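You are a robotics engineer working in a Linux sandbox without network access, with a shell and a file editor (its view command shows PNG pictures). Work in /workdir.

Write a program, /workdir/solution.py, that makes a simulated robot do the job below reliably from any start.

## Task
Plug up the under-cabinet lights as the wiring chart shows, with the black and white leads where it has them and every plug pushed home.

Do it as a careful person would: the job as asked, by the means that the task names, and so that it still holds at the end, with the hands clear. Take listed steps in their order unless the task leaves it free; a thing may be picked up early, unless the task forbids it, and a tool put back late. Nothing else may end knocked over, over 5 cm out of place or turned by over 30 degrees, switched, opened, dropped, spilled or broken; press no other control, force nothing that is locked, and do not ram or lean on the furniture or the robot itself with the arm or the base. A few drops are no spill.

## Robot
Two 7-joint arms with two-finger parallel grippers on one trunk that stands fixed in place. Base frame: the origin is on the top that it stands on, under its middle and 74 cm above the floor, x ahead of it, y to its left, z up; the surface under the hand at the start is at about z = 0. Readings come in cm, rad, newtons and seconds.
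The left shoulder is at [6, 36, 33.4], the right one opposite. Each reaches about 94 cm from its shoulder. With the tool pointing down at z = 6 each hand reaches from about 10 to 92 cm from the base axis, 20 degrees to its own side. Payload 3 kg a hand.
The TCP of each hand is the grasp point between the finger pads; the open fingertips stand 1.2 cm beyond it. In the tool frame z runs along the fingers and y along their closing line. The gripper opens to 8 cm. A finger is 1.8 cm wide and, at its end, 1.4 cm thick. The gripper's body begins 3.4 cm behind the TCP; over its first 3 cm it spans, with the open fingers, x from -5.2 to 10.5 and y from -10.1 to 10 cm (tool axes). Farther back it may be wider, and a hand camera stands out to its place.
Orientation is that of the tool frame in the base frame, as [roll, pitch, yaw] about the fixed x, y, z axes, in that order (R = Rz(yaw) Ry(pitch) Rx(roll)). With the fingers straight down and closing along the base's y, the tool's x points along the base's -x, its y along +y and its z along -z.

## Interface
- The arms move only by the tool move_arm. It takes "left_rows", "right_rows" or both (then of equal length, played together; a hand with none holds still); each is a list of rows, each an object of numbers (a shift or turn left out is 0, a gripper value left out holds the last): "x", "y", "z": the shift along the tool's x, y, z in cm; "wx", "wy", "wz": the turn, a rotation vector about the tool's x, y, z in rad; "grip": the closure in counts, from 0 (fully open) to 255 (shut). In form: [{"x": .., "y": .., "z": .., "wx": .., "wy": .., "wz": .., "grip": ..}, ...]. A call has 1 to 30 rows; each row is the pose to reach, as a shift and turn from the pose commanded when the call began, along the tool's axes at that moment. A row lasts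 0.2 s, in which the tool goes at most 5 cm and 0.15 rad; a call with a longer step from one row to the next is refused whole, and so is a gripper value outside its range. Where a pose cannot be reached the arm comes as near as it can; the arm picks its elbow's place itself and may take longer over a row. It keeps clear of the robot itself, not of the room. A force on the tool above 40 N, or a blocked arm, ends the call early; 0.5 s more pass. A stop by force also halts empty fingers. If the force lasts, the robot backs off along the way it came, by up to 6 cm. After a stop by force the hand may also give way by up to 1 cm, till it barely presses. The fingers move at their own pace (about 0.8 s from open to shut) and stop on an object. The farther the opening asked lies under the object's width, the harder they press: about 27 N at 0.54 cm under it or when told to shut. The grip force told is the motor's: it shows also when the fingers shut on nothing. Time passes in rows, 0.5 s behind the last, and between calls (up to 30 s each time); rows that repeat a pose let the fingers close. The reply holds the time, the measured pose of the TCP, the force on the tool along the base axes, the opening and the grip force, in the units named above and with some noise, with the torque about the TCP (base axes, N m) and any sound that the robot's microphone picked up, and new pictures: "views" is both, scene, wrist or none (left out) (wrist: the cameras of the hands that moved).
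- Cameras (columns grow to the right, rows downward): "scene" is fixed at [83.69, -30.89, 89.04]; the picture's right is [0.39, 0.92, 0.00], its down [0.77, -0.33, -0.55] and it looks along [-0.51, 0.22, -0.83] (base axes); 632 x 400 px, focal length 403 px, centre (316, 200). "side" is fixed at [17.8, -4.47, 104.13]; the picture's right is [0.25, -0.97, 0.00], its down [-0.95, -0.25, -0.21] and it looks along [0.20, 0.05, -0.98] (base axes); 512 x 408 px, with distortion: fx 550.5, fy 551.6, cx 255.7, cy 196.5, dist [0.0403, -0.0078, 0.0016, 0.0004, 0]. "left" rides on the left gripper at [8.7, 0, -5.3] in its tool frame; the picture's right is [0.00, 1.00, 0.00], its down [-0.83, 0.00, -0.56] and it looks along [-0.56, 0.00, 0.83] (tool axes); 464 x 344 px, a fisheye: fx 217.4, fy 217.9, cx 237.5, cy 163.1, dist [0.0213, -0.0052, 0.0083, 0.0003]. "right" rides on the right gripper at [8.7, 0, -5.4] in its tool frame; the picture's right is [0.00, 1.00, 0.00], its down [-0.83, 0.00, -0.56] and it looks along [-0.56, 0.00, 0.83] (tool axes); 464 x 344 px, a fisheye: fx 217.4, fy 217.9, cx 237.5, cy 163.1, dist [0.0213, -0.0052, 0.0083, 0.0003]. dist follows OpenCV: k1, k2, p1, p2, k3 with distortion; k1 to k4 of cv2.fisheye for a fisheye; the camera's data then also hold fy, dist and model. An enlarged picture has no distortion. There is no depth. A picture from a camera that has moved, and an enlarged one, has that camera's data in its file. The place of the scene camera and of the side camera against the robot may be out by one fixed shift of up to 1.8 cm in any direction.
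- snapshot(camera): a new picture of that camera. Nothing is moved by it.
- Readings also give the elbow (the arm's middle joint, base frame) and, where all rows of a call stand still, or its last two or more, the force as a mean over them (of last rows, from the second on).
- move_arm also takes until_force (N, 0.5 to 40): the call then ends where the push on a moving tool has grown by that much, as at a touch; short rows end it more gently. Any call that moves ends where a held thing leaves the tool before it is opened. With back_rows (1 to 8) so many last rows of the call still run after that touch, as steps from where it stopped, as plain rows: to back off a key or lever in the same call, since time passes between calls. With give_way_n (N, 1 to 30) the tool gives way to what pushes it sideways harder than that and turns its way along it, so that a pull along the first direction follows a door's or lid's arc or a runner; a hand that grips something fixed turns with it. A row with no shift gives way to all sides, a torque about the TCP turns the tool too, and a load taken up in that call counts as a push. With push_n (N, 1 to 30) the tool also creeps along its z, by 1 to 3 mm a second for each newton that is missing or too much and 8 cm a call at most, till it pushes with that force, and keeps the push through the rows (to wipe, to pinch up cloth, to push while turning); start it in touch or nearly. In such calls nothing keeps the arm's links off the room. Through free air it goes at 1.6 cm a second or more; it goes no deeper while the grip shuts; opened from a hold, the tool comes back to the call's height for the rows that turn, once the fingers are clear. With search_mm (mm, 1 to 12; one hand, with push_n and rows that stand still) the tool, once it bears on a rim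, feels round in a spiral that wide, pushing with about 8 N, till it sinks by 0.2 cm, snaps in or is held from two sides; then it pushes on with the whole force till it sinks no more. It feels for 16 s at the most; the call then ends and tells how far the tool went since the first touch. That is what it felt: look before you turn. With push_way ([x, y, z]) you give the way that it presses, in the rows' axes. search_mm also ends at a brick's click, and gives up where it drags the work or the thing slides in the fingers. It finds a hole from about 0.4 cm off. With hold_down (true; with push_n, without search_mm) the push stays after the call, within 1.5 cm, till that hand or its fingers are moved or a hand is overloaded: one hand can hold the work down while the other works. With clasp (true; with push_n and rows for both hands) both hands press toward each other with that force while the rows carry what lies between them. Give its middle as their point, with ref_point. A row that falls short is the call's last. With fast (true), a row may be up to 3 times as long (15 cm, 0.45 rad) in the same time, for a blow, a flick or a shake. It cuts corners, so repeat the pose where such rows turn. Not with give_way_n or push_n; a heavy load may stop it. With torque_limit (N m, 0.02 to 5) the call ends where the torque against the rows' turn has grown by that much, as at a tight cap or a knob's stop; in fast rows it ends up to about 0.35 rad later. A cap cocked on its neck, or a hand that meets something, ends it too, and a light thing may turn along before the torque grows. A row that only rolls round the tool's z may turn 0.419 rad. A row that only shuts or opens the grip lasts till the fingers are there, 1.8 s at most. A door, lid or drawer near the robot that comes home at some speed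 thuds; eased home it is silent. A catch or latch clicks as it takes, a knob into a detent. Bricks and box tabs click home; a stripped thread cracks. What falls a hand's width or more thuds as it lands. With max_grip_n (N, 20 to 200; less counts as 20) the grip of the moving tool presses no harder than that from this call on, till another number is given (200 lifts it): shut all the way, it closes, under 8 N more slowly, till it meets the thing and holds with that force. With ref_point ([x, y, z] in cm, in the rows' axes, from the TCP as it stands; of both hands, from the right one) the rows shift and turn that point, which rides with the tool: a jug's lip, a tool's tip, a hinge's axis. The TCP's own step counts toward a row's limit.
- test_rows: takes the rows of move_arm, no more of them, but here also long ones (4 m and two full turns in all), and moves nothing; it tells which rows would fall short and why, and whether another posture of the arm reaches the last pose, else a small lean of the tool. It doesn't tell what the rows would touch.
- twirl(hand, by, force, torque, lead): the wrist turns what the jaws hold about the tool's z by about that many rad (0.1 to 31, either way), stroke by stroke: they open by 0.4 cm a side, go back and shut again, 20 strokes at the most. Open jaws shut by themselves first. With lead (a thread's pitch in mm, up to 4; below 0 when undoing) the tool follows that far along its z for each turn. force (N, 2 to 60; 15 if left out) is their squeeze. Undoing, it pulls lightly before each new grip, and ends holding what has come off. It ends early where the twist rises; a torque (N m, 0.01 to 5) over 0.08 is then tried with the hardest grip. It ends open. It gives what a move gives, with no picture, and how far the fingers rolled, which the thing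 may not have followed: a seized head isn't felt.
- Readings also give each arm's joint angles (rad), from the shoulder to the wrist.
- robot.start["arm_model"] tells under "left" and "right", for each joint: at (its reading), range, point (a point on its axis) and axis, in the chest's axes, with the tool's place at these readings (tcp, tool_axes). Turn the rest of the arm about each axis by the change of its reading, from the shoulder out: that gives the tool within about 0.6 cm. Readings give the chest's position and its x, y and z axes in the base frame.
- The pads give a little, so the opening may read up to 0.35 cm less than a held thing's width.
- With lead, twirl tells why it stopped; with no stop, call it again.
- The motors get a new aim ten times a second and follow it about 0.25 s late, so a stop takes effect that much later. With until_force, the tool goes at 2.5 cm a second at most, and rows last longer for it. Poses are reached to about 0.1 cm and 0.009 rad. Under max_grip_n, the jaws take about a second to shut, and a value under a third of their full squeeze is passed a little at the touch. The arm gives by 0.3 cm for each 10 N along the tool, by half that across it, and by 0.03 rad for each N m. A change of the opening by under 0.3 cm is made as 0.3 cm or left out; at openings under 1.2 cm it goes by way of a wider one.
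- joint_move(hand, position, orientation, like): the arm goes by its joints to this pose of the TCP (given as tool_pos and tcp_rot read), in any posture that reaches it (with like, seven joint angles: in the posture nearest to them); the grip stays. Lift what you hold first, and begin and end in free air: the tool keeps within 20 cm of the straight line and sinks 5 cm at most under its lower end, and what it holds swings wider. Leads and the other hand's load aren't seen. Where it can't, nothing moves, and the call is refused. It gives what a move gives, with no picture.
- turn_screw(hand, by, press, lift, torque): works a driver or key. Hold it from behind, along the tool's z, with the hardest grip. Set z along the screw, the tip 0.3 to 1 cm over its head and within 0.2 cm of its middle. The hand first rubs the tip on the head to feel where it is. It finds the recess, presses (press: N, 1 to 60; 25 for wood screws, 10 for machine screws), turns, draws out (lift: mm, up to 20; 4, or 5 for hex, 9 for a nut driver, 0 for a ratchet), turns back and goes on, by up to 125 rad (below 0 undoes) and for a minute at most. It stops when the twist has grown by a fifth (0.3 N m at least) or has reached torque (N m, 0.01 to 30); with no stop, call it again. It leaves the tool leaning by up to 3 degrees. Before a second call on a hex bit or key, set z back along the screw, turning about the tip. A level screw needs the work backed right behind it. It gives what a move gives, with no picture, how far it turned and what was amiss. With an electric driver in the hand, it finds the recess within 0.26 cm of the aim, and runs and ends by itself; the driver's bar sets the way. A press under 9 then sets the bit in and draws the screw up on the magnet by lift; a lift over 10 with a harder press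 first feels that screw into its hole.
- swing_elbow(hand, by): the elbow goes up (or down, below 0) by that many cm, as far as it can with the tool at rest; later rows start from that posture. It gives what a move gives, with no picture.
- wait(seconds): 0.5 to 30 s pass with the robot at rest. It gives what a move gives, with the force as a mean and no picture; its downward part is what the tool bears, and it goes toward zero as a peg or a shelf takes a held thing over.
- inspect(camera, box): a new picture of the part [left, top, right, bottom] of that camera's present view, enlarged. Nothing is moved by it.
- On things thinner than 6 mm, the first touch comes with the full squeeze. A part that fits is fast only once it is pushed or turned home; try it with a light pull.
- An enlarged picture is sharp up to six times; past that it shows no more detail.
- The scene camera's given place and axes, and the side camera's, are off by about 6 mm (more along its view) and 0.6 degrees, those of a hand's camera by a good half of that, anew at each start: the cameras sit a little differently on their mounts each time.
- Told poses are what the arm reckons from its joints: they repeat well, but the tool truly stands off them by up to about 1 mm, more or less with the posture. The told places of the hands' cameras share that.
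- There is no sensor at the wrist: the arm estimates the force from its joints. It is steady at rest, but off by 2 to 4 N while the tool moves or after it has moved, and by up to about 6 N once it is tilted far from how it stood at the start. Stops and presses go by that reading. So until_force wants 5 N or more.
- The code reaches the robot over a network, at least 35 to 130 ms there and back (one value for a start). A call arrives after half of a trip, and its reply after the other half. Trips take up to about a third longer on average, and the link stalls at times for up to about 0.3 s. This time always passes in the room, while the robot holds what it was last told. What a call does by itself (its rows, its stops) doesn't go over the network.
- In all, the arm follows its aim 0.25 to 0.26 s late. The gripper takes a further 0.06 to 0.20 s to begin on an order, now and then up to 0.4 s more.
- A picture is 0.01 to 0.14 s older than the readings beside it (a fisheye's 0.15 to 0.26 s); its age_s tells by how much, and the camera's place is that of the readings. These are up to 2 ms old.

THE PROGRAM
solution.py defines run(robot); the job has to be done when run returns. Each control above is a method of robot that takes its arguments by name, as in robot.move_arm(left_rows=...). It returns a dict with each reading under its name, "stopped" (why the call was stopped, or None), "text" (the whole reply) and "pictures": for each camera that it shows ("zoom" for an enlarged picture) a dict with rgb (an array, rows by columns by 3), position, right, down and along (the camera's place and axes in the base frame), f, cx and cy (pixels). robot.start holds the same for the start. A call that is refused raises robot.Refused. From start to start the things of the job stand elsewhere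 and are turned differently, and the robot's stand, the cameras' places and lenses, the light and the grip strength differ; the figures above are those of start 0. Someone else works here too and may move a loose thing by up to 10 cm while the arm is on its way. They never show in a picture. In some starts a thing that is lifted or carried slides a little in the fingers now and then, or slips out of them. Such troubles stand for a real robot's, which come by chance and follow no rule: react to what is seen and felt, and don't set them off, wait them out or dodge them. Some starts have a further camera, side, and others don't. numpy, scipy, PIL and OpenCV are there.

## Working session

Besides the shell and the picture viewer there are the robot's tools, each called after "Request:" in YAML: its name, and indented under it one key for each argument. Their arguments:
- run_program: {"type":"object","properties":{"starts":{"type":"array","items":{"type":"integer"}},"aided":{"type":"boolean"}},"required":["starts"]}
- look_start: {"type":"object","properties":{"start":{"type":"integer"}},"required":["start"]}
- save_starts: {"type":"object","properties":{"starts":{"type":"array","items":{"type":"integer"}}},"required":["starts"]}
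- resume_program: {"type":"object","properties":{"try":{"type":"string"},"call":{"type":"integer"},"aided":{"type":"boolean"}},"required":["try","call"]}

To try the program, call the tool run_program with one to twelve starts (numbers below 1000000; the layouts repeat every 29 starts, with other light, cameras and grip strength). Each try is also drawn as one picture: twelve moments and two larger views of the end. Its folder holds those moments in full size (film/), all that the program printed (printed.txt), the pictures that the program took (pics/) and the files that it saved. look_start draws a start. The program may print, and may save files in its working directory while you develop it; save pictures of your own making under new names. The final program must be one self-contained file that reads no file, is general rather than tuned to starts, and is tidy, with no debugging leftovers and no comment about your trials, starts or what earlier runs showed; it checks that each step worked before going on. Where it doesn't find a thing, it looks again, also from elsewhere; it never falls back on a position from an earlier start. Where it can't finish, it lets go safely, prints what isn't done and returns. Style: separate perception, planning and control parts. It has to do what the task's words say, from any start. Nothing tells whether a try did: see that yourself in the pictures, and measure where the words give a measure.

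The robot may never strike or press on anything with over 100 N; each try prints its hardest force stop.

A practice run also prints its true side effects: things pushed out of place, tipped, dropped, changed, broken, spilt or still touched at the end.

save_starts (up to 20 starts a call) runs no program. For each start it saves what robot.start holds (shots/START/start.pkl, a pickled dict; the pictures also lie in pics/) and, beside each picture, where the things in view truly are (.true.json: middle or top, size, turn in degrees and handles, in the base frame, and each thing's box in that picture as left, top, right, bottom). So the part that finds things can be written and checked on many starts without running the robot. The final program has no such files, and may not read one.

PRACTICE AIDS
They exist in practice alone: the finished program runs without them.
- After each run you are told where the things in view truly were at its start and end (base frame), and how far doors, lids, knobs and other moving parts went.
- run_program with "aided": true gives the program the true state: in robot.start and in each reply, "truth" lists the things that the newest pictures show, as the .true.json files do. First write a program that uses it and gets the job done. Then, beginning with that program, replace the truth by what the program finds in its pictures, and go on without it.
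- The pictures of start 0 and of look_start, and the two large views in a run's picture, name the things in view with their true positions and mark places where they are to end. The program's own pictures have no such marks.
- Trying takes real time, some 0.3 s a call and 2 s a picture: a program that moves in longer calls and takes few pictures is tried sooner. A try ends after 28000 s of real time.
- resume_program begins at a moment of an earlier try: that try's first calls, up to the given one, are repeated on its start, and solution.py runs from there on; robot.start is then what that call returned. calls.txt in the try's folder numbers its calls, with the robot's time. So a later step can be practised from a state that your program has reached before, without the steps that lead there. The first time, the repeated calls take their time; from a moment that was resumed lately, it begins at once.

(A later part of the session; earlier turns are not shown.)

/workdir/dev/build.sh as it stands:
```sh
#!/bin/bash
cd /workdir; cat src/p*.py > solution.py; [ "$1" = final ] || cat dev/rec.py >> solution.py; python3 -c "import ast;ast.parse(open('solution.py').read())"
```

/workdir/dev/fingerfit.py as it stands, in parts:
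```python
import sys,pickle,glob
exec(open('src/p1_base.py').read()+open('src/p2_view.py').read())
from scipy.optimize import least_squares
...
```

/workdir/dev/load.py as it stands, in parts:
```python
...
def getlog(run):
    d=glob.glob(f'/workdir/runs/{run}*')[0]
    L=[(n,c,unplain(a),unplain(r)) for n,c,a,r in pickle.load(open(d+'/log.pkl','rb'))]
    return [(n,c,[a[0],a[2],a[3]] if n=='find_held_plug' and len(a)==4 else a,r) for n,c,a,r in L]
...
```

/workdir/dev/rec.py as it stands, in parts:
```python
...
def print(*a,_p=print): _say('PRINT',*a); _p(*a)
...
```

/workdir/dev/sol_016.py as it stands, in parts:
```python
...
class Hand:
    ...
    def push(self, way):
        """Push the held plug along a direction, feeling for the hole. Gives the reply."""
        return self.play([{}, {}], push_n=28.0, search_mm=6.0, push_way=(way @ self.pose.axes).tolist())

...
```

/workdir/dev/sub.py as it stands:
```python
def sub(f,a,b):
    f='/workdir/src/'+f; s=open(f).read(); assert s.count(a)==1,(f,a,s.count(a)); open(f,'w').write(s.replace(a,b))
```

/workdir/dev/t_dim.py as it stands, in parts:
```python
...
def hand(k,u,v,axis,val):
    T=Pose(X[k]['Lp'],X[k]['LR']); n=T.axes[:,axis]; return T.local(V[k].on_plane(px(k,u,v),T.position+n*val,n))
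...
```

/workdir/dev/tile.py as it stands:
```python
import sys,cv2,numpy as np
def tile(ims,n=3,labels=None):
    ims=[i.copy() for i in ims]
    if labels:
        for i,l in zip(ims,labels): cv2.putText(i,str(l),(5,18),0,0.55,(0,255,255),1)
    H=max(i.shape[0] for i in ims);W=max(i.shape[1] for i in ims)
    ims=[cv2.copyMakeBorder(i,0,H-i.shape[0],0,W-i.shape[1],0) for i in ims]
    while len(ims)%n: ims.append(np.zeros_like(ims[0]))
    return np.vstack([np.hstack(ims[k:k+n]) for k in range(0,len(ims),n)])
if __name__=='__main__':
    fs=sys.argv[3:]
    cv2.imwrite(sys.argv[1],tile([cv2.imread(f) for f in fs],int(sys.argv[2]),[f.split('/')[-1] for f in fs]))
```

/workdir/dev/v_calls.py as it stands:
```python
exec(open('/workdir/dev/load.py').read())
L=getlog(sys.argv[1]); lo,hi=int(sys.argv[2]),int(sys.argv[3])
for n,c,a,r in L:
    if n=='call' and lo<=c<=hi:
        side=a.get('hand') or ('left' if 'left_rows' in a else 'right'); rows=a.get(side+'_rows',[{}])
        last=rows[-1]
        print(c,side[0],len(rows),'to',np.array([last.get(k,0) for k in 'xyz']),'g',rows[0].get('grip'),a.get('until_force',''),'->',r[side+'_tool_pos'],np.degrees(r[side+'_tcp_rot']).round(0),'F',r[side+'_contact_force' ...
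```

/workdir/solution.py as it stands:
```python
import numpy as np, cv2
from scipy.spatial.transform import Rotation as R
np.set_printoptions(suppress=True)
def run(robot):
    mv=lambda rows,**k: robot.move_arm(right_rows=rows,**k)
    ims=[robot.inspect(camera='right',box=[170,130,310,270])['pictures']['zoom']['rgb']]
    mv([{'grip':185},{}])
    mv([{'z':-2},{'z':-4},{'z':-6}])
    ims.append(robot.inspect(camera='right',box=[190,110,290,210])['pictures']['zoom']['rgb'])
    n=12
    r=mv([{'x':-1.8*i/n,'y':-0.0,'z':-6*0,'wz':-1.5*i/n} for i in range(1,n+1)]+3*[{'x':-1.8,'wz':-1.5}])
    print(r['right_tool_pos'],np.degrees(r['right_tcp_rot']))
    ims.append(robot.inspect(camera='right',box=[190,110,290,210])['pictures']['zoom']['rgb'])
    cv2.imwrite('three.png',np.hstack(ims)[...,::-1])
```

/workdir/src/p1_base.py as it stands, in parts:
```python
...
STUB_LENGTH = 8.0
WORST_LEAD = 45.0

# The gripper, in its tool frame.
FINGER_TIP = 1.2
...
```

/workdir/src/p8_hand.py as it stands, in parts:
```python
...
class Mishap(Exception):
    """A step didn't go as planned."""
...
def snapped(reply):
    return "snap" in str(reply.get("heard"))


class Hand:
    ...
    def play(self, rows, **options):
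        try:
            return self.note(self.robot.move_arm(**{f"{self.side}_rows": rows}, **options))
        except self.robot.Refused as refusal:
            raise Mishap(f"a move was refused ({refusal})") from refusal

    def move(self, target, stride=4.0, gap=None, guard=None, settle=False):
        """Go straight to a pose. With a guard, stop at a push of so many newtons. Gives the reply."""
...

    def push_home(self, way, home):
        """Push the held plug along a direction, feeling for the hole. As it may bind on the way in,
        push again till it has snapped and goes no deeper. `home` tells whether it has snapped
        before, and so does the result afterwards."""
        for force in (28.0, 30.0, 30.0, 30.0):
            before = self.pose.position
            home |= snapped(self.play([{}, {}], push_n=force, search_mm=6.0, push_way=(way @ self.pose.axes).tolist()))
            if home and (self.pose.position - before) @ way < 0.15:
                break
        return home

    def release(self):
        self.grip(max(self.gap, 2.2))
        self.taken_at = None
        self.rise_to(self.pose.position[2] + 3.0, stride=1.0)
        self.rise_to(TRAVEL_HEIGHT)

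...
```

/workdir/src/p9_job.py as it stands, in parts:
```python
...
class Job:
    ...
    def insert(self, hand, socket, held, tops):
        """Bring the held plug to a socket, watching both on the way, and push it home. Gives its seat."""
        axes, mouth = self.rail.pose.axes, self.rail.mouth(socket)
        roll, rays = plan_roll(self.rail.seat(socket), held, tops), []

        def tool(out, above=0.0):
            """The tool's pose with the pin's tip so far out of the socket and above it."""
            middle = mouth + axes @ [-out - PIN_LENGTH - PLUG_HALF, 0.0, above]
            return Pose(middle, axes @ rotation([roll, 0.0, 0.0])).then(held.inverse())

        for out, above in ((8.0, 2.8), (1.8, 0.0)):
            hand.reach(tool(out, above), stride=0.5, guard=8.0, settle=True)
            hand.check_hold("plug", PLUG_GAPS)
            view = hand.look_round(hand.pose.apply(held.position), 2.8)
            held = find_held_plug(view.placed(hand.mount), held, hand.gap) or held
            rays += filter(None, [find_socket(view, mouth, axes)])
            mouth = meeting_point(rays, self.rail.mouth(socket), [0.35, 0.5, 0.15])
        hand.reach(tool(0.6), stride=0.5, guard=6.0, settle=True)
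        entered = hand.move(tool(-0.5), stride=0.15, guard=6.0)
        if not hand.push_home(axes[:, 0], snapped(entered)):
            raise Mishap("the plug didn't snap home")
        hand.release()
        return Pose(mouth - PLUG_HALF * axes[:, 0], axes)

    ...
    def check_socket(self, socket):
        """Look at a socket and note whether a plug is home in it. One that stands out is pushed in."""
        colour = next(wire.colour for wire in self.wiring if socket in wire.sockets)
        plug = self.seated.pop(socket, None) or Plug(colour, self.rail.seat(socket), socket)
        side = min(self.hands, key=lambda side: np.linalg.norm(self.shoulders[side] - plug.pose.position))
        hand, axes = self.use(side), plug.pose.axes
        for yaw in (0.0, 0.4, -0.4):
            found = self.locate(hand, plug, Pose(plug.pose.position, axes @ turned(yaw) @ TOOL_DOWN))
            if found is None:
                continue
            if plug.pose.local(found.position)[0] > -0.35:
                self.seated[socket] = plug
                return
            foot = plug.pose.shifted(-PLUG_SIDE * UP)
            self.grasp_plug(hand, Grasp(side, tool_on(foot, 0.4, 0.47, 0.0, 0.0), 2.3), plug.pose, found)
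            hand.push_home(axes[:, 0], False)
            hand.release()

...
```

View /workdir/runs/032_start135/three.png

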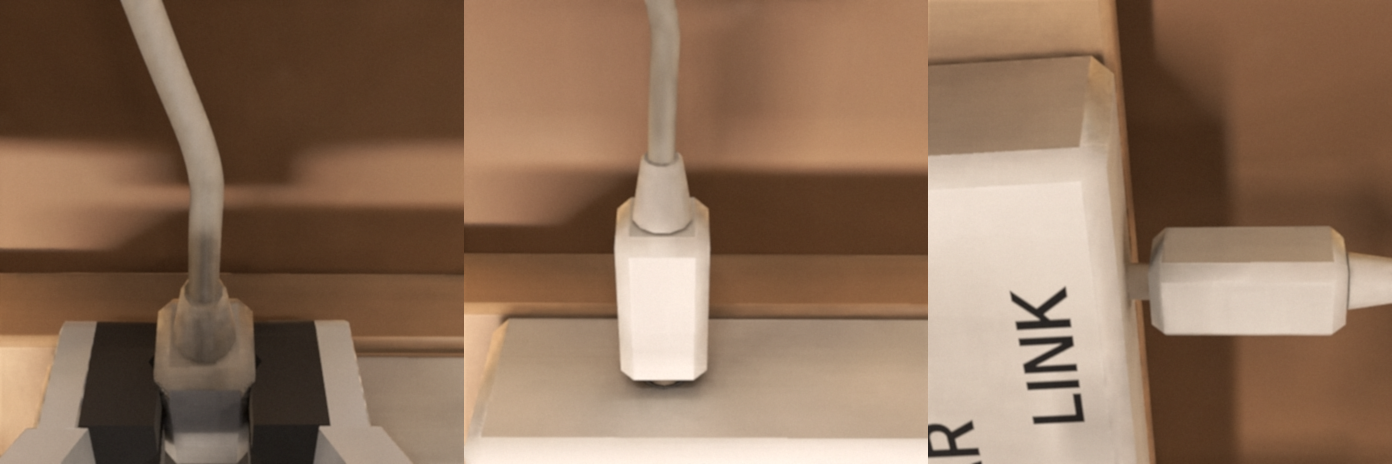

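```bash
cd /workdir && cat > /tmp/e.py <<'E'
exec(open('dev/sub.py').read())
sub('p8_hand.py','''    def push_home(self, way, home):
        """Push the held plug along a direction, feeling for the hole. As it may bind on the way in,
        push again till it has snapped and goes no deeper. `home` tells whether it has snapped
        before, and so does the result afterwards."""
        for force in (28.0, 30.0, 30.0, 30.0):
            before = self.pose.position
            home |= snapped(self.play([{}, {}], push_n=force, search_mm=6.0, push_way=(way @ self.pose.axes).tolist()))
            if home and (self.pose.position - before) @ way < 0.15:
                break
        return home
''','''    def push(self, way, rows, **options):
        return self.play(rows * [{}], push_n=PUSH_FORCE, push_way=(way @ self.pose.axes).tolist(), **options)

    def feel_in(self, way):
        """Push the held plug along a direction, feeling for the hole, till it snaps. It may bind on the way."""
        if not any(snapped(self.push(way, 2, search_mm=6.0)) for _ in range(4)):
            raise Mishap("the plug didn't snap in")

    def press_home(self, way):
        """Press a plug that is in its socket till it bears on the bottom, which lies a little past the snap."""
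        for _ in range(3):
            if -way @ self.push(way, 10)[f"{self.side}_contact_force"] > 0.85 * PUSH_FORCE:
                return
        raise Mishap("the plug didn't come to bear")
''')
sub('p9_job.py','''        entered = hand.move(tool(-0.5), stride=0.15, guard=6.0)
        if not hand.push_home(axes[:, 0], snapped(entered)):
            raise Mishap("the plug didn't snap home")
        hand.release()
''','''        if not snapped(hand.move(tool(-0.5), stride=0.15, guard=6.0)):
            hand.feel_in(axes[:, 0])
        hand.press_home(axes[:, 0])
        hand.release()
''')
sub('p9_job.py','''            hand.push_home(axes[:, 0], False)
''','''            hand.press_home(axes[:, 0])
''')
sub('p1_base.py','''WORST_LEAD = 45.0
''','''WORST_LEAD = 45.0
PUSH_FORCE = 30.0
''')
E
python3 /tmp/e.py && dev/build.sh && cp solution.py dev/sol_033.py && awk 'length>120' src/*.py; grep -n "PUSH_FORCE\|push_home" src/*.py
```

```text
src/p1_base.py:51:PUSH_FORCE = 30.0
src/p8_hand.py:108:        return self.play(rows * [{}], push_n=PUSH_FORCE, push_way=(way @ self.pose.axes).tolist(), **options)
src/p8_hand.py:118:            if -way @ self.push(way, 10)[f"{self.side}_contact_force"] > 0.85 * PUSH_FORCE:
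```

Request:
run_program:
  starts: [141,145,170,174,152,153,154,155]

```text
start 141: the program ran to its end; ended at 664 s after 309 calls; force stops 0; side effects: none; picture: runs/033_start141/film.png
truly, at the start (base frame, cm): black lead middle [23.0, 55.3, 0.3]; black plug middle [34.2, 52.3, 0.7], turned -123.0 degrees; black plug middle [30.5, 46.4, 0.7], turned -123.0 degrees; black lead middle [28.4, 37.0, 0.3]; black plug middle [39.9, 38.8, 0.7], turned -98.0 degrees; black plug middle [38.9, 31.9, 0.7], turned -98.0 degrees; white lead middle [32.2, 24.6, 0.3]; white plug middle [43.7, 26.4, 0.7], turned -98.0 degrees; white plug middle [42.7, 19.5, 0.7], turned -98.0 degrees; white lead middle [28.5, 13.6, 0.3]; white plug middle [39.9, 11.3, 0.7], turned -119.0 degrees; white plug middle [36.5, 5.2, 0.7], turned -119.0 degrees; white lead middle [21.1, 0.4, 0.3]; white plug middle [32.5, -2.0, 0.7], turned -120.0 degrees; white plug middle [29.0, -8.1, 0.7], turned -120.0 degrees; white lead middle [20.9, -15.8, 0.3]
truly, at the end (base frame, cm): black lead middle [36.2, 47.6, 1.7]; black plug middle [47.1, 51.5, 3.5], turned -90.0 degrees; black plug middle [47.1, 43.0, 3.5], turned -90.0 degrees; black lead middle [36.6, 30.0, 1.7]; black plug middle [47.0, 38.0, 3.5], turned -90.0 degrees; black plug middle [47.1, 21.7, 3.5], turned -90.0 degrees; white lead middle [36.4, 23.1, 1.6]; white plug middle [47.1, 30.0, 3.5], turned -90.0 degrees; white plug middle [47.1, 16.9, 3.5], turned -90.0 degrees; white lead middle [36.4, 5.7, 1.7]; white plug middle [47.1, 12.1, 3.5], turned -90.0 degrees; white plug middle [47.1, -1.0, 3.5], turned -90.0 degrees; white lead middle [36.7, -0.9, 1.8]; white plug middle [47.1, 7.3, 3.5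], turned -90.0 degrees; white plug middle [47.1, -9.5, 3.5], turned -90.0 degrees; white lead middle [36.2, -21.5, 1.7]
Every plug is home.

start 145: the program ran to its end; ended at 708 s after 342 calls; force stops 0; side effects: none; picture: runs/033_start145/film.png
truly, at the start (base frame, cm): black lead middle [18.3, 21.7, 0.3]; black plug middle [28.5, 27.3, 0.7], turned -79.0 degrees; black plug middle [29.8, 20.4, 0.7], turned -79.0 degrees; black lead middle [24.9, 7.6, 0.3]; black plug middle [34.4, 14.3, 0.7], turned -73.0 degrees; black plug middle [36.5, 7.6, 0.7], turned -73.0 degrees; white lead middle [32.6, 6.9, 0.3]; white plug middle [43.9, 5.1, 0.7], turned -116.0 degrees; white plug middle [40.8, -1.2, 0.7], turned -116.0 degrees; white lead middle [29.7, -18.8, 0.3]; white plug middle [40.2, -13.6, 0.7], turned -81.0 degrees; white plug middle [41.2, -20.6, 0.7], turned -81.0 degrees; white lead middle [32.5, -30.7, 0.3]; white plug middle [43.4, -26.6, 0.7], turned -87.0 degrees; white plug middle [43.7, -33.6, 0.7], turned -87.0 degrees; white lead middle [29.3, -46.1, 0.3]
truly, at the end (base frame, cm): black lead middle [36.2, 27.0, 1.7]; black plug middle [47.1, 31.5, 3.5], turned -90.0 degrees; black plug middle [47.1, 23.0, 3.5], turned -90.0 degrees; black lead middle [38.3, 11.7, 1.4]; black plug middle [47.1, 18.0, 3.5], turned -90.0 degrees; black plug middle [47.1, 1.7, 3.5], turned -90.0 degrees; white lead middle [36.5, 3.4, 1.7]; white plug middle [47.1, 10.0, 3.5], turned -90.0 degrees; white plug middle [47.1, -3.1, 3.5], turned -90.0 degrees; white lead middle [36.4, -14.6, 1.7]; white plug middle [47.1, -7.9, 3.5], turned -90.0 degrees; white plug middle [47.1, -21.0, 3.5], turned -90.0 degrees; white lead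 middle [36.7, -21.0, 1.8]; white plug middle [47.1, -12.7, 3.5], turned -90.0 degrees; white plug middle [47.1, -29.5, 3.5], turned -90.0 degrees; white lead middle [36.2, -42.0, 1.7]
Every plug is home.

start 170: the program ran to its end; ended at 618 s after 309 calls; force stops 0; side effects: none; picture: runs/033_start170/film.png
truly, at the start (base frame, cm): black lead middle [23.0, 55.3, 0.3]; black plug middle [34.2, 52.3, 0.7], turned -123.0 degrees; black plug middle [30.5, 46.4, 0.7], turned -123.0 degrees; black lead middle [28.4, 37.0, 0.3]; black plug middle [39.9, 38.8, 0.7], turned -98.0 degrees; black plug middle [38.9, 31.9, 0.7], turned -98.0 degrees; white lead middle [32.2, 24.6, 0.3]; white plug middle [43.7, 26.4, 0.7], turned -98.0 degrees; white plug middle [42.7, 19.5, 0.7], turned -98.0 degrees; white lead middle [28.5, 13.6, 0.3]; white plug middle [39.9, 11.3, 0.7], turned -119.0 degrees; white plug middle [36.5, 5.2, 0.7], turned -119.0 degrees; white lead middle [21.1, 0.4, 0.3]; white plug middle [32.5, -2.0, 0.7], turned -120.0 degrees; white plug middle [29.0, -8.1, 0.7], turned -120.0 degrees; white lead middle [20.9, -15.8, 0.3]
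truly, at the end (base frame, cm): black lead middle [36.2, 47.6, 1.7]; black plug middle [47.1, 51.5, 3.5], turned -90.0 degrees; black plug middle [47.1, 43.0, 3.5], turned -90.0 degrees; black lead middle [36.6, 29.9, 1.7]; black plug middle [47.0, 38.0, 3.5], turned -89.0 degrees; black plug middle [47.1, 21.7, 3.5], turned -90.0 degrees; white lead middle [36.4, 23.4, 1.7]; white plug middle [47.1, 30.0, 3.5], turned -90.0 degrees; white plug middle [47.1, 16.9, 3.5], turned -90.0 degrees; white lead middle [36.4, 5.7, 1.7]; white plug middle [47.1, 12.1, 3.5], turned -90.0 degrees; white plug middle [47.1, -1.0, 3.5], turned -90.0 degrees; white lead middle [36.7, -0.9, 1.8]; white plug middle [47.1, 7.3, 3.5], turned -90.0 degrees; white plug middle [47.1, -9.5, 3.5], turned -90.0 degrees; white lead middle [36.2, -21.5, 1.7]
Every plug is home.

start 174: the program ran to its end; ended at 649 s after 325 calls; force stops 0; side effects: none; picture: runs/033_start174/film.png
truly, at the start (base frame, cm): black lead middle [18.3, 21.7, 0.3]; black plug middle [28.4, 27.3, 0.7], turned -79.0 degrees; black plug middle [29.8, 20.4, 0.7], turned -79.0 degrees; black lead middle [24.9, 7.6, 0.3]; black plug middle [34.4, 14.3, 0.7], turned -73.0 degrees; black plug middle [36.5, 7.6, 0.7], turned -73.0 degrees; white lead middle [32.5, 6.9, 0.3]; white plug middle [43.9, 5.1, 0.7], turned -116.0 degrees; white plug middle [40.8, -1.1, 0.7], turned -116.0 degrees; white lead middle [29.8, -18.8, 0.3]; white plug middle [40.2, -13.6, 0.7], turned -81.0 degrees; white plug middle [41.2, -20.5, 0.7], turned -81.0 degrees; white lead middle [32.5, -30.7, 0.3]; white plug middle [43.4, -26.6, 0.7], turned -87.0 degrees; white plug middle [43.7, -33.6, 0.7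], turned -87.0 degrees; white lead middle [29.4, -46.1, 0.3]
truly, at the end (base frame, cm): black lead middle [36.2, 27.0, 1.8]; black plug middle [47.1, 31.5, 3.5], turned -90.0 degrees; black plug middle [47.1, 23.0, 3.5], turned -90.0 degrees; black lead middle [36.6, 10.0, 1.7]; black plug middle [47.1, 18.0, 3.5], turned -90.0 degrees; black plug middle [47.1, 1.7, 3.5], turned -90.0 degrees; white lead middle [36.4, 3.4, 1.8]; white plug middle [47.1, 10.0, 3.6], turned -90.0 degrees; white plug middle [47.1, -3.1, 3.5], turned -90.0 degrees; white lead middle [36.4, -14.6, 1.7]; white plug middle [47.1, -7.9, 3.5], turned -90.0 degrees; white plug middle [47.1, -21.0, 3.5], turned -90.0 degrees; white lead middle [36.7, -21.0, 1.9]; white plug middle [47.1, -12.7, 3.5], turned -90.0 degrees; white plug middle [47.1, -29.5, 3.5], turned -90.0 degrees; white lead middle [36.2, -42.0, 1.7]
Every plug is home.

start 152: the program ran to its end; ended at 715 s after 359 calls; force stops 0; side effects: none; picture: runs/033_start152/film.png
truly, at the start (base frame, cm): black lead middle [31.5, 44.6, 0.3]; black plug middle [42.4, 48.7, 0.7], turned -87.0 degrees; black plug middle [42.8, 41.7, 0.7], turned -87.0 degrees; black lead middle [30.1, 23.2, 0.3]; black plug middle [38.6, 31.1, 0.7], turned -65.0 degrees; black plug middle [41.6, 24.7, 0.7], turned -65.0 degrees; white lead middle [27.9, 12.3, 0.4]; white plug middle [38.2, 17.6, 0.7], turned -80.0 degrees; white plug middle [39.5, 10.7, 0.7], turned -80.0 degrees; white lead middle [26.4, 4.1, 0.3]; white plug middle [38.0, 4.8, 0.7], turned -104.0 degrees; white plug middle [36.3, -2.0, 0.7], turned -104.0 degrees; white lead middle [23.2, -12.9, 0.3]; white plug middle [34.1, -8.7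, 0.7], turned -87.0 degrees; white plug middle [34.5, -15.7, 0.7], turned -87.0 degrees; white lead middle [27.2, -21.8, 0.3]
truly, at the end (base frame, cm): black lead middle [36.2, 42.1, 1.7]; black plug middle [47.1, 46.5, 3.5], turned -90.0 degrees; black plug middle [47.1, 38.0, 3.5], turned -90.0 degrees; black lead middle [36.6, 25.1, 1.6]; black plug middle [47.1, 33.0, 3.5], turned -90.0 degrees; black plug middle [47.0, 16.8, 3.5], turned -91.0 degrees; white lead middle [36.4, 18.2, 1.7]; white plug middle [47.1, 25.0, 3.5], turned -90.0 degrees; white plug middle [47.1, 11.9, 3.5], turned -90.0 degrees; white lead middle [36.4, 0.7, 1.7]; white plug middle [47.1, 7.1, 3.5], turned -90.0 degrees; white plug middle [47.1, -6.0, 3.5], turned -90.0 degrees; white lead middle [36.7, -6.2, 1.7]; white plug middle [47.1, 2.3, 3.5], turned -90.0 degrees; white plug middle [47.1, -14.5, 3.5], turned -90.0 degrees; white lead middle [36.2, -27.0, 1.7]
Every plug is home.

start 153: the program ran to its end; ended at 686 s after 345 calls; force stops 0; side effects: none; picture: runs/033_start153/film.png
truly, at the start (base frame, cm): black lead middle [29.1, 29.6, 0.5]; black plug middle [35.4, 39.2, 0.7], turned -56.0 degrees; black plug middle [39.9, 34.1, 0.7], turned -52.0 degrees; black lead middle [30.8, 25.0, 0.3]; black plug middle [42.4, 26.6, 0.7], turned -98.0 degrees; black plug middle [41.1, 19.7, 0.7], turned -100.0 degrees; white lead middle [27.8, 11.3, 0.3]; white plug middle [39.3, 12.8, 0.7], turned -100.0 degrees; white plug middle [38.1, 5.9, 0.7], turned -100.0 degrees; white lead middle [27.7, -0.6, 0.3]; white plug middle [39.3, -1.6, 0.7], turned -113.0 degrees; white plug middle [36.6, -8.1, 0.7], turned -113.0 degrees; white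 lead middle [31.1, -12.3, 0.3]; white plug middle [42.4, -15.0, 0.7], turned -121.0 degrees; white plug middle [38.8, -21.0, 0.7], turned -121.0 degrees; white lead middle [29.8, -31.5, 0.3]
truly, at the end (base frame, cm): black lead middle [36.2, 37.4, 1.8]; black plug middle [47.1, 41.5, 3.6], turned -90.0 degrees; black plug middle [47.1, 33.0, 3.5], turned -90.0 degrees; black lead middle [36.7, 19.6, 1.8]; black plug middle [47.1, 28.0, 3.5], turned -90.0 degrees; black plug middle [47.1, 11.7, 3.5], turned -89.0 degrees; white lead middle [36.4, 13.3, 1.6]; white plug middle [47.1, 20.0, 3.5], turned -90.0 degrees; white plug middle [47.1, 6.9, 3.5], turned -90.0 degrees; white lead middle [36.4, -4.3, 1.7]; white plug middle [47.1, 2.1, 3.5], turned -90.0 degrees; white plug middle [47.1, -11.0, 3.5], turned -90.0 degrees; white lead middle [36.7, -11.0, 1.8]; white plug middle [47.1, -2.7, 3.5], turned -90.0 degrees; white plug middle [47.1, -19.5, 3.5], turned -90.0 degrees; white lead middle [36.2, -31.5, 1.8]
Every plug is home.

start 154: the program ran to its end; ended at 690 s after 348 calls; force stops 0; side effects: none; picture: runs/033_start154/film.png
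truly, at the start (base frame, cm): black lead middle [24.5, 43.2, 0.3]; black plug middle [34.8, 48.5, 0.7], turned -80.0 degrees; black plug middle [36.0, 41.6, 0.7], turned -80.0 degrees; black lead middle [31.7, 29.9, 0.3]; black plug middle [43.3, 29.6, 0.7], turned -109.0 degrees; black plug middle [41.0, 23.0, 0.7], turned -109.0 degrees; white lead middle [27.8, 10.8, 0.3]; white plug middle [37.9, 16.6, 0.7], turned -78.0 degrees; white plug middle [39.4, 9.7, 0.7], turned -78.0 degrees; white lead middle [31.1, -0.4, 0.3]; white plug middle [41.7, 4.4, 0.7], turned -83.0 degrees; white plug middle [42.5, -2.6, 0.7], turned -83.0 degrees; white lead middle [25.2, -11.5, 0.3]; white plug middle [36.8, -10.1, 0.7], turned -101.0 degrees; white plug middle [35.5, -17.0, 0.7], turned -101.0 degrees; white lead middle [28.5, -34.4, 0.3]
truly, at the end (base frame, cm): black lead middle [36.2, 42.0, 1.7]; black plug middle [47.1, 46.5, 3.5], turned -90.0 degrees; black plug middle [47.1, 38.0, 3.5], turned -90.0 degrees; black lead middle [36.6, 25.0, 1.7]; black plug middle [47.1, 33.0, 3.5], turned -90.0 degrees; black plug middle [47.1, 16.7, 3.5], turned -90.0 degrees; white lead middle [36.4, 18.7, 1.7]; white plug middle [47.1, 25.0, 3.5], turned -90.0 degrees; white plug middle [47.1, 11.9, 3.5], turned -91.0 degrees; white lead middle [36.4, 0.4, 1.7]; white plug middle [47.1, 7.1, 3.5], turned -90.0 degrees; white plug middle [47.1, -6.0, 3.5], turned -90.0 degrees; white lead middle [36.7, -6.0, 1.8]; white plug middle [47.1, 2.3, 3.5], turned -90.0 degrees; white plug middle [47.1, -14.5, 3.5], turned -90.0 degrees; white lead middle [36.5, -24.7, 1.7]
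Every plug is home.

start 155: the program ran to its end; ended at 678 s after 331 calls; force stops 0; side effects: none; picture: runs/033_start155/film.png
truly, at the start (base frame, cm): black lead middle [24.2, 37.6, 0.3]; black plug middle [35.2, 41.2, 0.7], turned -90.0 degrees; black plug middle [35.3, 34.2, 0.7], turned -90.0 degrees; black lead middle [28.3, 20.7, 0.3]; black plug middle [39.6, 23.5, 0.7], turned -94.0 degrees; black plug middle [39.1, 16.5, 0.7], turned -94.0 degrees; white lead middle [29.1, 6.8, 0.3]; white plug middle [39.5, 11.8, 0.7], turned -82.0 degrees; white plug middle [40.5, 4.9, 0.7], turned -82.0 degrees; white lead middle [28.6, -3.2, 0.3]; white plug middle [40.0, -1.0, 0.7], turned -97.0 degrees; white plug middle [39.2, -8.0, 0.7], turned -97.0 degrees; white lead middle [24.0, -14.2, 0.3]; white plug middle [35.6, -13.5, 0.7], turned -104.0 degrees; white plug middle [33.9, -20.3, 0.7], turned -104.0 degrees; white lead middle [26.4, -34.5, 0.3]
truly, at the end (base frame, cm): black lead middle [36.2, 37.0, 1.7]; black plug middle [47.1, 41.5, 3.5], turned -90.0 degrees; black plug middle [47.1, 33.0, 3.5], turned -90.0 degrees; black lead middle [36.6, 19.9, 1.7]; black plug middle [47.1, 28.0, 3.5], turned -90.0 degrees; black plug middle [47.1, 11.7, 3.5], turned -90.0 degrees; white lead middle [36.4, 13.3, 1.7]; white plug middle [47.1, 20.0, 3.5], turned -90.0 degrees; white plug middle [47.1, 6.9, 3.5], turned -90.0 degrees; white lead middle [36.4, -4.4, 1.7]; white plug middle [47.1, 2.1, 3.5], turned -90.0 degrees; white plug middle [47.1, -11.0, 3.5], turned -90.0 degrees; white lead middle [36.7, -11.0, 1.8]; white plug middle [47.1, -2.7, 3.5], turned -90.0 degrees; white plug middle [47.1, -19.5, 3.5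], turned -90.0 degrees; white lead middle [36.2, -31.5, 1.7]
Every plug is home.
```

```bash
cd /workdir && for s in 141 170; do grep -A9 "step DIMMER OUT" runs/033_start$s/log.txt | cut -c1-200 | grep -v "^leads\|^mouth"; grep "^== call" runs/033_start$s/log.txt | cut -c1-120; done;  grep -A9 "step SPLITTER IN" runs/033_start152/log.txt | cut -c1-200 | grep -v "^leads\|^mouth"; grep "^== call" runs/033_start152/log.txt | cut -c1-140
cat > dev/t_press.py <<'E'
exec(open('/workdir/dev/load.py').read())
W=[]
for run in sorted(d.split('/')[-1] for p in sys.argv[1:] for d in glob.glob(f'/workdir/runs/{p}*')):
    L=[x for x in getlog(run) if x[0]=='call']
    for i,(n,c,a,r) in enumerate(L):
        if 'push_n' in a and 'search_mm' not in a:
            s='left' if 'left_rows' in a else 'right'
            P=lambda j: np.array(L[j][3][s+'_tool_pos'])
            w=np.r_[P(i)-P(i-1),r[s+'_contact_force'],P(i+1)-P(i),L[i+1][3][s+'_contact_force']]
            W.append(w)
            if abs(w[0])>0.12 or abs(w[6])>0.06 or 'push_n' in L[i+1][2]: print(run,c,P(i),w.round(2))
W=np.array(W); print(len(W),W.mean(0).round(2),W.std(0).round(2))
E
python3 dev/t_press.py 033
```

```text
== call 48 step DIMMER OUT black left [40.4  38.89] yaw -5 clash 0.0 pitch 0.0 cost 0.17
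50 resting_plug [-0.41 -0.08  0.  ] [ 0.  0. -3.]
56 held_plug [-0.07  0.   -0.07] [-0.1  0.9  0.2]
58 held_plug [ 0.01 -0.   -0.02] [-0.   0.2  0. ]
  call 60 left stopped: the force on the tool changed by as much as was asked; the commanded p heard: None [46.29, 38.02, 4.18] F [-0.3, -0.3, -1.3] gap 1.22
  call 61 left stopped: it sank and bears again, or is held from two sides; the commanded pose heard: snap [46.87, 38.1, 4.24] F [6.8, -1.0, -3.7] gap 1.22 [0.59, 0.06, 0.04]
  call 62 left stopped: None heard: None [47.0, 38.08, 4.26] F [-31.7, -0.5, 10.8] gap 1.22
== call 26 step SPLITTER A white left [42.9  19.69] yaw -5 clash 0.0 pitch 0.0 cost 0.16
== call 48 step DIMMER OUT black left [40.4  38.89] yaw -5 clash 0.0 pitch 0.0 cost 0.17
== call 69 step SPLITTER B white left [40.5  11.39] yaw -30 clash 0.0 pitch 0.0 cost 0.2
== call 90 step PUCK 2 white left [37.1   5.19] yaw -25 clash 0.0 pitch 0.0 cost -0.39
== call 111 step LIGHT BAR LINK white right [ 32.7  -18.81] yaw -35 clash 0.0 pitch 0.0 cost 0.32
== call 133 step PUCK 3 white left [ 28.7  -24.91] yaw -50 clash 0.0 pitch 0.0 cost -0.17
== call 155 step SPLITTER C white left [33.   -2.01] yaw -30 clash 0.0 pitch 0.0 cost 0.41
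== call 176 step LIGHT BAR IN white left [29.7  -8.11] yaw -65 clash 0.0 pitch 0.0 cost -0.25
== call 197 step SUPPLY OUT black left [34.7  52.39] yaw -35 clash 0.0 pitch 0.0 cost 0.52
== call 219 step DIMMER IN black left [31.   46.39] yaw -30 clash 0.0 pitch 0.12 cost -0.23
== call 241 step SPLITTER IN black left [39.4  31.99] yaw -5 clash 0.0 pitch 0.0 cost 0.61
== call 263 step PUCK 1 white left [44.3  26.49] yaw -5 clash 0.0 pitch 0.0 cost -0.57
== call 48 step DIMMER OUT black left [39.3  38.89] yaw -5 clash 0.0 pitch 0.0 cost 0.18
50 resting_plug [ 0.55 -0.    0.  ] [ 0.  0. -3.]
56 held_plug [-0.    0.01 -0.03] [0.  1.4 0.1]
58 held_plug [ 0.01 -0.   -0.01] [-0.   0.4  0. ]
  call 61 left stopped: it sank and bears again, or is held from two sides; the commanded pose heard: None [46.6, 37.95, 4.29] F [3.3, -0.9, -1.3] gap 1.23 [0.5, -0.07, 0.03]
  call 62 left stopped: it sank and bears again, or is held from two sides; the commanded pose heard: snap [46.76, 37.95, 4.35] F [-1.2, -1.2, -0.4] gap 1.23 [0.17, -0.01, 0.05]
  call 63 left stopped: None heard: None [46.97, 37.98, 4.27] F [-30.8, -0.1, 7.7] gap 1.23
== call 26 step SPLITTER A white left [42.9  19.29] yaw -5 clash 0.0 pitch 0.0 cost 0.15
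== call 48 step DIMMER OUT black left [39.3  38.89] yaw -5 clash 0.0 pitch 0.0 cost 0.18
== call 70 step SPLITTER B white left [39.6  11.39] yaw -30 clash 0.0 pitch 0.0 cost 0.2
== call 91 step PUCK 2 white left [36.3   5.19] yaw -25 clash 0.0 pitch 0.0 cost -0.38
== call 112 step LIGHT BAR LINK white right [ 32.1  -18.91] yaw -35 clash 0.0 pitch 0.0 cost 0.33
== call 134 step PUCK 3 white left [ 28.5  -25.21] yaw -55 clash 0.0 pitch 0.0 cost -0.17
== call 156 step SPLITTER C white left [32.3  -2.11] yaw -30 clash 0.0 pitch 0.0 cost 0.41
== call 177 step LIGHT BAR IN white left [29.   -8.11] yaw -65 clash 0.0 pitch 0.0 cost -0.24
== call 198 step PUCK 1 white left [43.3  26.59] yaw -5 clash 0.0 pitch 0.0 cost 0.36
== call 219 step SPLITTER IN black left [38.4  32.09] yaw -5 clash 0.0 pitch 0.0 cost 0.02
== call 241 step SUPPLY OUT black left [33.7  52.49] yaw -35 clash 0.0 pitch 0.0 cost 0.52
== call 263 step DIMMER IN black left [29.9  46.49] yaw -30 clash 0.0 pitch 0.22 cost -0.13
== call 258 step SPLITTER IN black left [41.8  25.12] yaw 15 clash 0.0 pitch 0.0 cost 1.53
260 resting_plug [-0.09 -0.31  0.  ] [ 0.   0.  -3.4]
266 held_plug [-0.04  0.   -0.06] [-0.1  1.2  0. ]
268 held_plug [ 0.01  0.01 -0.01] [0.2 0.1 0.1]
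  call 271 left stopped: it sank and bears again, or is held from two sides; the commanded pose heard: snap [46.99, 16.77, 4.37] F [-2.5, 0.2, 1.1] gap 1.22 [0.73, 0.02, 0.08]
  call 272 left stopped: None heard: None [47.13, 16.75, 4.3] F [-27.6, 1.1, 7.8] gap 1.22
== call 26 step DIMMER IN black left [42.5  42.12] yaw 5 clash 0.0 pitch 0.0 cost 0.16
== call 48 step DIMMER OUT black left [38.9  31.52] yaw 25 clash 0.0 pitch 0.0 cost 0.2
== call 69 step SPLITTER A white left [39.7  10.92] yaw 10 clash 0.0 pitch 0.0 cost 0.21
== call 90 step PUCK 3 white right [ 38.2  -26.08] yaw -5 clash 0.0 pitch 0.0 cost 0.22
== call 112 step LIGHT BAR LINK white right [ 38.4  -19.18] yaw 15 clash 0.0 pitch 0.0 cost -0.48
== call 133 step SPLITTER B white left [37.8   5.02] yaw -15 clash 0.0 pitch 0.0 cost 0.26
== call 155 step PUCK 2 white right [36.5  -1.78] yaw -20 clash 0.0 pitch 0.0 cost -0.41
== call 177 step LIGHT BAR IN white right [ 34.2  -15.58] yaw 5 clash 0.0 pitch 0.0 cost 0.29
== call 198 step SPLITTER C white right [34.   -8.38] yaw 20 clash 0.0 pitch 0.0 cost -0.3
== call 219 step SUPPLY OUT black left [42.1  49.12] yaw 5 clash 0.0 pitch 0.0 cost 1.17 DRAG 5.0 0.0 [-3.49 -3.58]
== call 237 step SUPPLY OUT black left [38.6  47.42] yaw 20 clash 0.0 pitch 0.0 cost -0.32
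== call 258 step SPLITTER IN black left [41.8  25.12] yaw 15 clash 0.0 pitch 0.0 cost 1.53
== call 279 step PUCK 1 white left [38.3  17.82] yaw 5 clash 0.0 pitch 0.0 cost 0.87 DRAG 2.0 0.0 [-4.96 -0.59]
== call 296 step PUCK 1 white left [34.2  18.72] yaw 30 clash 0.0 pitch 0.0 cost 0.84 DRAG 2.0 0.0 [-4.35 -2.47]
== call 313 step PUCK 1 white left [32.   17.82] yaw 30 clash 0.0 pitch 0.0 cost -0.34
033_start141 62 [47.   38.08  4.26] [  0.13  -0.02   0.02 -31.7   -0.5   10.8    0.     0.     0.01   0.5   -0.4   -0.1 ]
033_start145 40 [ 47.07 -20.88   4.18] [  0.22   0.03  -0.06 -30.3    0.5    6.4    0.     0.    -0.01  -0.2    0.2   -1.2 ]
033_start145 82 [ 47.08 -45.83   4.23] [  0.14  -0.02  -0.03 -29.5    1.     5.8   -0.02  -0.01   0.     0.3   -0.3   -2.5 ]
033_start145 103 [ 47.13 -37.4    4.2 ] [  0.18  -0.02  -0.09 -28.7    1.     6.5   -0.01  -0.01   0.01  -0.5    0.4   -1.  ]
033_start145 189 [ 46.96 -29.39   4.31] [  0.15  -0.02  -0.05 -29.6    1.3    7.4   -0.01  -0.01   0.     0.1    0.2   -0.8 ]
033_start152 62 [47.15 33.02  4.31] [  0.19  -0.04  -0.06 -26.9    0.9    8.1   -0.01   0.01   0.    -1.3   -0.1    1.3 ]
033_start152 105 [ 47.09 -30.92   4.32] [  0.16  -0.01  -0.06 -28.8    2.    11.4   -0.01   0.     0.     0.    -0.3    1.1 ]
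033_start152 126 [ 47.17 -22.47   4.24] [  0.18   0.01  -0.04 -28.8    0.1    9.8   -0.01  -0.01   0.     0.4   -0.6    0.  ]
033_start152 191 [ 47.21 -14.48   4.21] [  0.3    0.01  -0.08 -29.     0.3    8.     0.    -0.01   0.     0.9    0.5    0.6 ]
033_start152 212 [47.11  2.34  4.22] [  0.23   0.02  -0.05 -29.1   -7.4    8.4    0.    -0.01   0.     0.8    0.2    1.5 ]
033_start152 272 [47.13 16.75  4.3 ] [  0.14  -0.02  -0.07 -27.6    1.1    7.8    0.     0.     0.    -1.3   -0.6    1.2 ]
033_start170 41 [46.94 16.93  4.2 ] [  0.18  -0.01  -0.05 -28.9   -0.8    8.5    0.     0.     0.     0.5   -1.    -0.9 ]
033_start170 63 [46.97 37.98  4.27] [  0.21   0.03  -0.08 -30.8   -0.1    7.7    0.     0.     0.    -1.1   -1.6    0.  ]
033_start170 84 [47.05 12.13  4.22] [  0.2    0.    -0.07 -28.9    1.2    9.4   -0.01   0.     0.     0.3   -1.5   -0.3 ]
033_start170 105 [46.99 -0.99  4.31] [  0.13  -0.05  -0.02 -29.4    6.6   11.2   -0.02   0.01   0.    -0.3    0.1    1.4 ]
033_start170 191 [47.17 -9.47  4.23] [  0.29  -0.02  -0.07 -28.6    7.6    5.5   -0.01   0.     0.     0.6    0.4   -1.9 ]
033_start170 212 [47.02 30.03  4.25] [  0.12   0.    -0.03 -29.6   -1.8    9.5    0.     0.     0.    -0.6   -0.3   -0.9 ]
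033_start170 233 [47.08 21.74  4.33] [  0.15   0.    -0.05 -29.2    0.4   10.2   -0.01   0.01   0.    -0.6   -0.5    0.2 ]
033_start170 255 [47.12 51.45  4.41] [  0.19   0.02  -0.11 -29.3   -1.7    6.5    0.04   0.    -0.01   0.7   -0.3   -0.7 ]
033_start170 277 [47.26 43.05  4.21] [  0.29   0.02  -0.1  -29.2   -2.1    9.3   -0.01   0.01   0.     1.     0.6   -0.8 ]
96 [  0.06  -0.    -0.02 -29.74   0.36   9.52  -0.01   0.    -0.    -0.5   -0.21   0.06] [0.07 0.01 0.03 1.17 3.47 1.44 0.01 0.01 0.01 0.86 1.   1.02]
```

```bash
cd /workdir && cat > solution.py <<'E'
import numpy as np, cv2
np.set_printoptions(suppress=True)
def run(robot):
    s='left'
    def show(tag,r):
        z=robot.inspect(camera=s,box=[150,110,330,290])
        y=r[s+'_tool_pos'][1]
        t=[x for x in z['truth'] if 'plug' in x['name'] and abs(x['centre'][1]-y)<1 and x['centre'][2]>2]
        print(tag,r['time'],r[s+'_tool_pos'],np.degrees(r[s+'_tcp_rot']).round(1),r[s+'_contact_force'],r[s+'_finger_gap'],r.get('heard') or '',[(x['centre'],x['yaw'],x['tilt']) for x in t],(r.get('stopped') or '')[:60])
    mv=lambda rows,**k: robot.move_arm(**{s+'_rows':rows},**k)
    show('start',robot.start)
    show('open',mv([{'grip':185},{}]))
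    show('up',mv([{'z':-2},{'z':-4},{'z':-6}]))
    n=12
    r=mv([{'x':-1.5*i/n,'wz':1.57*i/n} for i in range(1,n+1)]+3*[{'x':-1.5,'wz':1.57}])
    show('side',r)
    cv2.imwrite('side.png',robot.inspect(camera=s,box=[200,120,275,195])['pictures']['zoom']['rgb'][...,::-1])
E
```

```text
(no output)
```

Request:
resume_program:
  try: "runs/033_start170"
  call: 63
  aided: true

```text
start 170: the program ran to its end; ended at 131 s after 8 calls; force stops 0; side effects: none; picture: runs/034_start170/film.png
truly, at the start (base frame, cm): black lead middle [23.0, 55.3, 0.3]; black plug middle [34.2, 52.3, 0.7], turned -123.0 degrees; black plug middle [30.5, 46.4, 0.7], turned -123.0 degrees; black lead middle [28.4, 37.0, 0.3]; black plug middle [39.9, 38.8, 0.7], turned -98.0 degrees; black plug middle [38.9, 31.9, 0.7], turned -98.0 degrees; white lead middle [32.2, 24.6, 0.3]; white plug middle [43.7, 26.4, 0.7], turned -98.0 degrees; white plug middle [42.7, 19.5, 0.7], turned -98.0 degrees; white lead middle [28.5, 13.6, 0.3]; white plug middle [39.9, 11.3, 0.7], turned -119.0 degrees; white plug middle [36.5, 5.2, 0.7], turned -119.0 degrees; white lead middle [21.1, 0.4, 0.3]; white plug middle [32.5, -2.0, 0.7], turned -120.0 degrees; white plug middle [29.0, -8.1, 0.7], turned -120.0 degrees; white lead middle [20.9, -15.8, 0.3]
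truly, at the end (base frame, cm): black lead middle [23.0, 55.3, 0.3]; black plug middle [34.2, 52.3, 0.7], turned -123.0 degrees; black plug middle [30.5, 46.4, 0.7], turned -123.0 degrees; black lead middle [33.0, 38.2, 1.0]; black plug middle [47.0, 38.0, 3.5], turned -89.0 degrees; black plug middle [38.9, 31.9, 0.7], turned -98.0 degrees; white lead middle [34.6, 21.4, 1.0]; white plug middle [43.7, 26.4, 0.7], turned -98.0 degrees; white plug middle [47.1, 16.9, 3.5], turned -90.0 degrees; white lead middle [28.5, 13.6, 0.3]; white plug middle [39.9, 11.3, 0.7], turned -119.0 degrees; white plug middle [36.5, 5.2, 0.7], turned -119.0 degrees; white lead middle [21.1, 0.4, 0.3]; white plug middle [32.5, -2.0, 0.7], turned -120.0 degrees; white plug middle [29.0, -8.1, 0.7], turned -120.0 degrees; white lead middle [20.9, -15.8, 0.3]
start 124.5 [46.94, 37.97, 4.26] [ 179.4   -1.6 -177.9] [-30.8, -0.1, 7.7] 1.23  [([47.0, 38.0, 3.5], -89.0, 90)] 
open 126.1 [46.93, 37.98, 4.26] [ 179.3   -1.7 -178. ] [-1.2, -1.6, 0.0] 2.24  [([47.0, 38.0, 3.5], -89.0, 90)] 
up 127.3 [47.95, 37.88, 10.33] [ 179.4   -0.2 -178. ] [-0.1, -2.4, 1.0] 2.24  [([47.0, 38.0, 3.5], -89.0, 90)] 
side 130.9 [49.53, 37.95, 10.33] [-179.6   -0.6   92.2] [-0.6, -0.9, 0.0] 2.24  [([47.0, 38.0, 3.5], -89.0, 90)]
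```

```bash
cd /workdir && python3 dev/v_calls.py 033_start170 60 67; python3 dev/v_calls.py 033_start152 270 276; grep -n "commanded" runs/033_start170/calls.txt | head -3; python3 - <<'E'
exec(open('/workdir/dev/load.py').read())
L=[x for x in getlog('033_start170') if x[0]=='call' and 61<=x[1]<=65]
for n,c,a,r in L: print(c,{k:v for k,v in r.items() if not k.startswith(('right','chest')) and 'joint' not in k and 'elbow' not in k})
E
```

```text
60 l 8 to [-1.09 -0.02  0.09] g None 6.0 -> [45.85, 38.02, 4.33] [-180.    2.  180.] F [-1.9, -2.2, -0.8] gap 1.23 t 109.4 J   
61 l 2 to [0 0 0] g None  -> [46.6, 37.95, 4.29] [ 180.    1. -178.] F [3.3, -0.9, -1.3] gap 1.23 t 116.4 J  stopped in row 2 (left hand): it sank an 
62 l 2 to [0 0 0] g None  -> [46.76, 37.95, 4.35] [ 179.   -0. -178.] F [-1.2, -1.2, -0.4] gap 1.23 t 122.0 J  stopped in row 2 (left hand): it sank an snap
63 l 10 to [0 0 0] g None  -> [46.97, 37.98, 4.27] [ 179.   -2. -178.] F [-30.8, -0.1, 7.7] gap 1.23 t 124.5 J   
64 l 2 to [0 0 0] g 185  -> [46.97, 37.98, 4.27] [ 179.   -2. -178.] F [-1.1, -1.6, 0.0] gap 2.24 t 126.5 J   
65 l 4 to [ 0.09  0.04 -3.  ] g None  -> [47.96, 37.98, 7.34] [ 179.   -0. -178.] F [-0.1, -1.4, 1.1] gap 2.24 t 127.8 J   
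66 l 1 to [ 0.02  0.04 -3.66] g None  -> [47.84, 37.93, 10.96] [ 179.   -0. -178.] F [1.0, 0.5, 0.7] gap 2.24 t 128.6 J   
67 l 18 to [ 14.89 -37.29 -42.37] g 0  -> [34.64, -0.34, 53.07] [ 180.  -28. -180.] F [0.7, 1.3, 0.8] gap 8.01 t 132.7 J   
270 l 8 to [-1.09  0.    0.03] g None 6.0 -> [46.26, 16.76, 4.29] [-180.    1.  180.] F [-6.0, 1.0, 1.4] gap 1.22 t 553.9 J   
271 l 2 to [0 0 0] g None  -> [46.99, 16.77, 4.37] [-179.   -1.  178.] F [-2.5, 0.2, 1.1] gap 1.22 t 562.3 J  stopped in row 2 (left hand): it sank an snap
272 l 10 to [0 0 0] g None  -> [47.13, 16.75, 4.3] [-180.   -2.  178.] F [-27.6, 1.1, 7.8] gap 1.22 t 564.9 J   
273 l 2 to [0 0 0] g 185  -> [47.13, 16.75, 4.3] [-180.   -2.  178.] F [-1.3, -0.6, 1.2] gap 2.23 t 566.4 J   
274 l 4 to [ 0.09 -0.02 -3.  ] g None  -> [47.98, 16.8, 7.36] [-180.   -1.  178.] F [-1.2, -0.1, 0.4] gap 2.23 t 567.8 J   
275 l 1 to [ 0.05 -0.03 -3.64] g None  -> [47.92, 16.82, 11.04] [-180.   -1.  178.] F [0.6, -0.4, -0.8] gap 2.23 t 568.6 J   
276 l 16 to [ 13.61 -17.39 -42.65] g 0  -> [34.19, 0.38, 53.95] [-180.  -28.  180.] F [0.0, 0.3, -1.6] gap 7.96 t 572.3 J   
61 {'stopped': 'stopped in row 2 (left hand): it sank and bears again, or is held from two sides; the commanded pose is now the measured one', 'time': 116.4, 'left_tool_pos': [46.6, 37.95, 4.29], 'left_tcp_rot': [3.138, 0.023, -3.114], 'left_contact_force': [3.3, -0.9, -1.3], 'left_mean force': [-7.75, -1.43, 0.58], 'left_moment': [0.07, 0.15, -0.19], 'left_finger_gap': 1.23, 'left_grip_force': 24.2, 'the left tool went since the first touch': [0.5, -0.07, 0.03], 'stopped in row 2 (left hand)': 'it sank and bears again, or is held from two sides; the commanded pose is now the measured one'}
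62 {'stopped': 'stopped in row 2 (left hand): it sank and bears again, or is held from two sides; the commanded pose is now the measured one', 'time': 122.0, 'left_tool_pos': [46.76, 37.95, 4.35], 'left_tcp_rot': [3.131, -0.005, -3.103], 'left_contact_force': [-1.2, -1.2, -0.4], 'left_mean force': [-9.2, -1.24, 0.25], 'left_moment': [0.18, 0.08, 0.01], 'left_finger_gap': 1.23, 'left_grip_force': 23.7, 'the left tool went since the first touch': [0.17, -0.01, 0.05], 'heard': 'snap', 'stopped in row 2 (left hand)': 'it sank and bears again, or is held from two sides; the commanded pose is now the measured one'}
63 {'stopped': None, 'time': 124.5, 'left_tool_pos': [46.97, 37.98, 4.27], 'left_tcp_rot': [3.131, -0.028, -3.105], 'left_contact_force': [-30.8, -0.1, 7.7], 'left_mean force': [-27.11, -1.02, 7.77], 'left_moment': [0.11, 0.21, -0.02], 'left_finger_gap': 1.23, 'left_grip_force': 24.1}
64 {'stopped': None, 'time': 126.5, 'left_tool_pos': [46.97, 37.98, 4.27], 'left_tcp_rot': [3.129, -0.03, -3.107], 'left_contact_force': [-1.1, -1.6, 0.0], 'left_mean force': [-1.29, -1.54, -0.03], 'left_moment': [0.1, -0.01, 0.08], 'left_finger_gap': 2.24, 'left_grip_force': 0.1}
65 {'stopped': None, 'time': 127.8, 'left_tool_pos': [47.96, 37.98, 7.34], 'left_tcp_rot': [3.131, -0.006, -3.107], 'left_contact_force': [-0.1, -1.4, 1.1], 'left_moment': [0.19, 0.15, -0.16], 'left_finger_gap': 2.24, 'left_grip_force': 0.0}
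```

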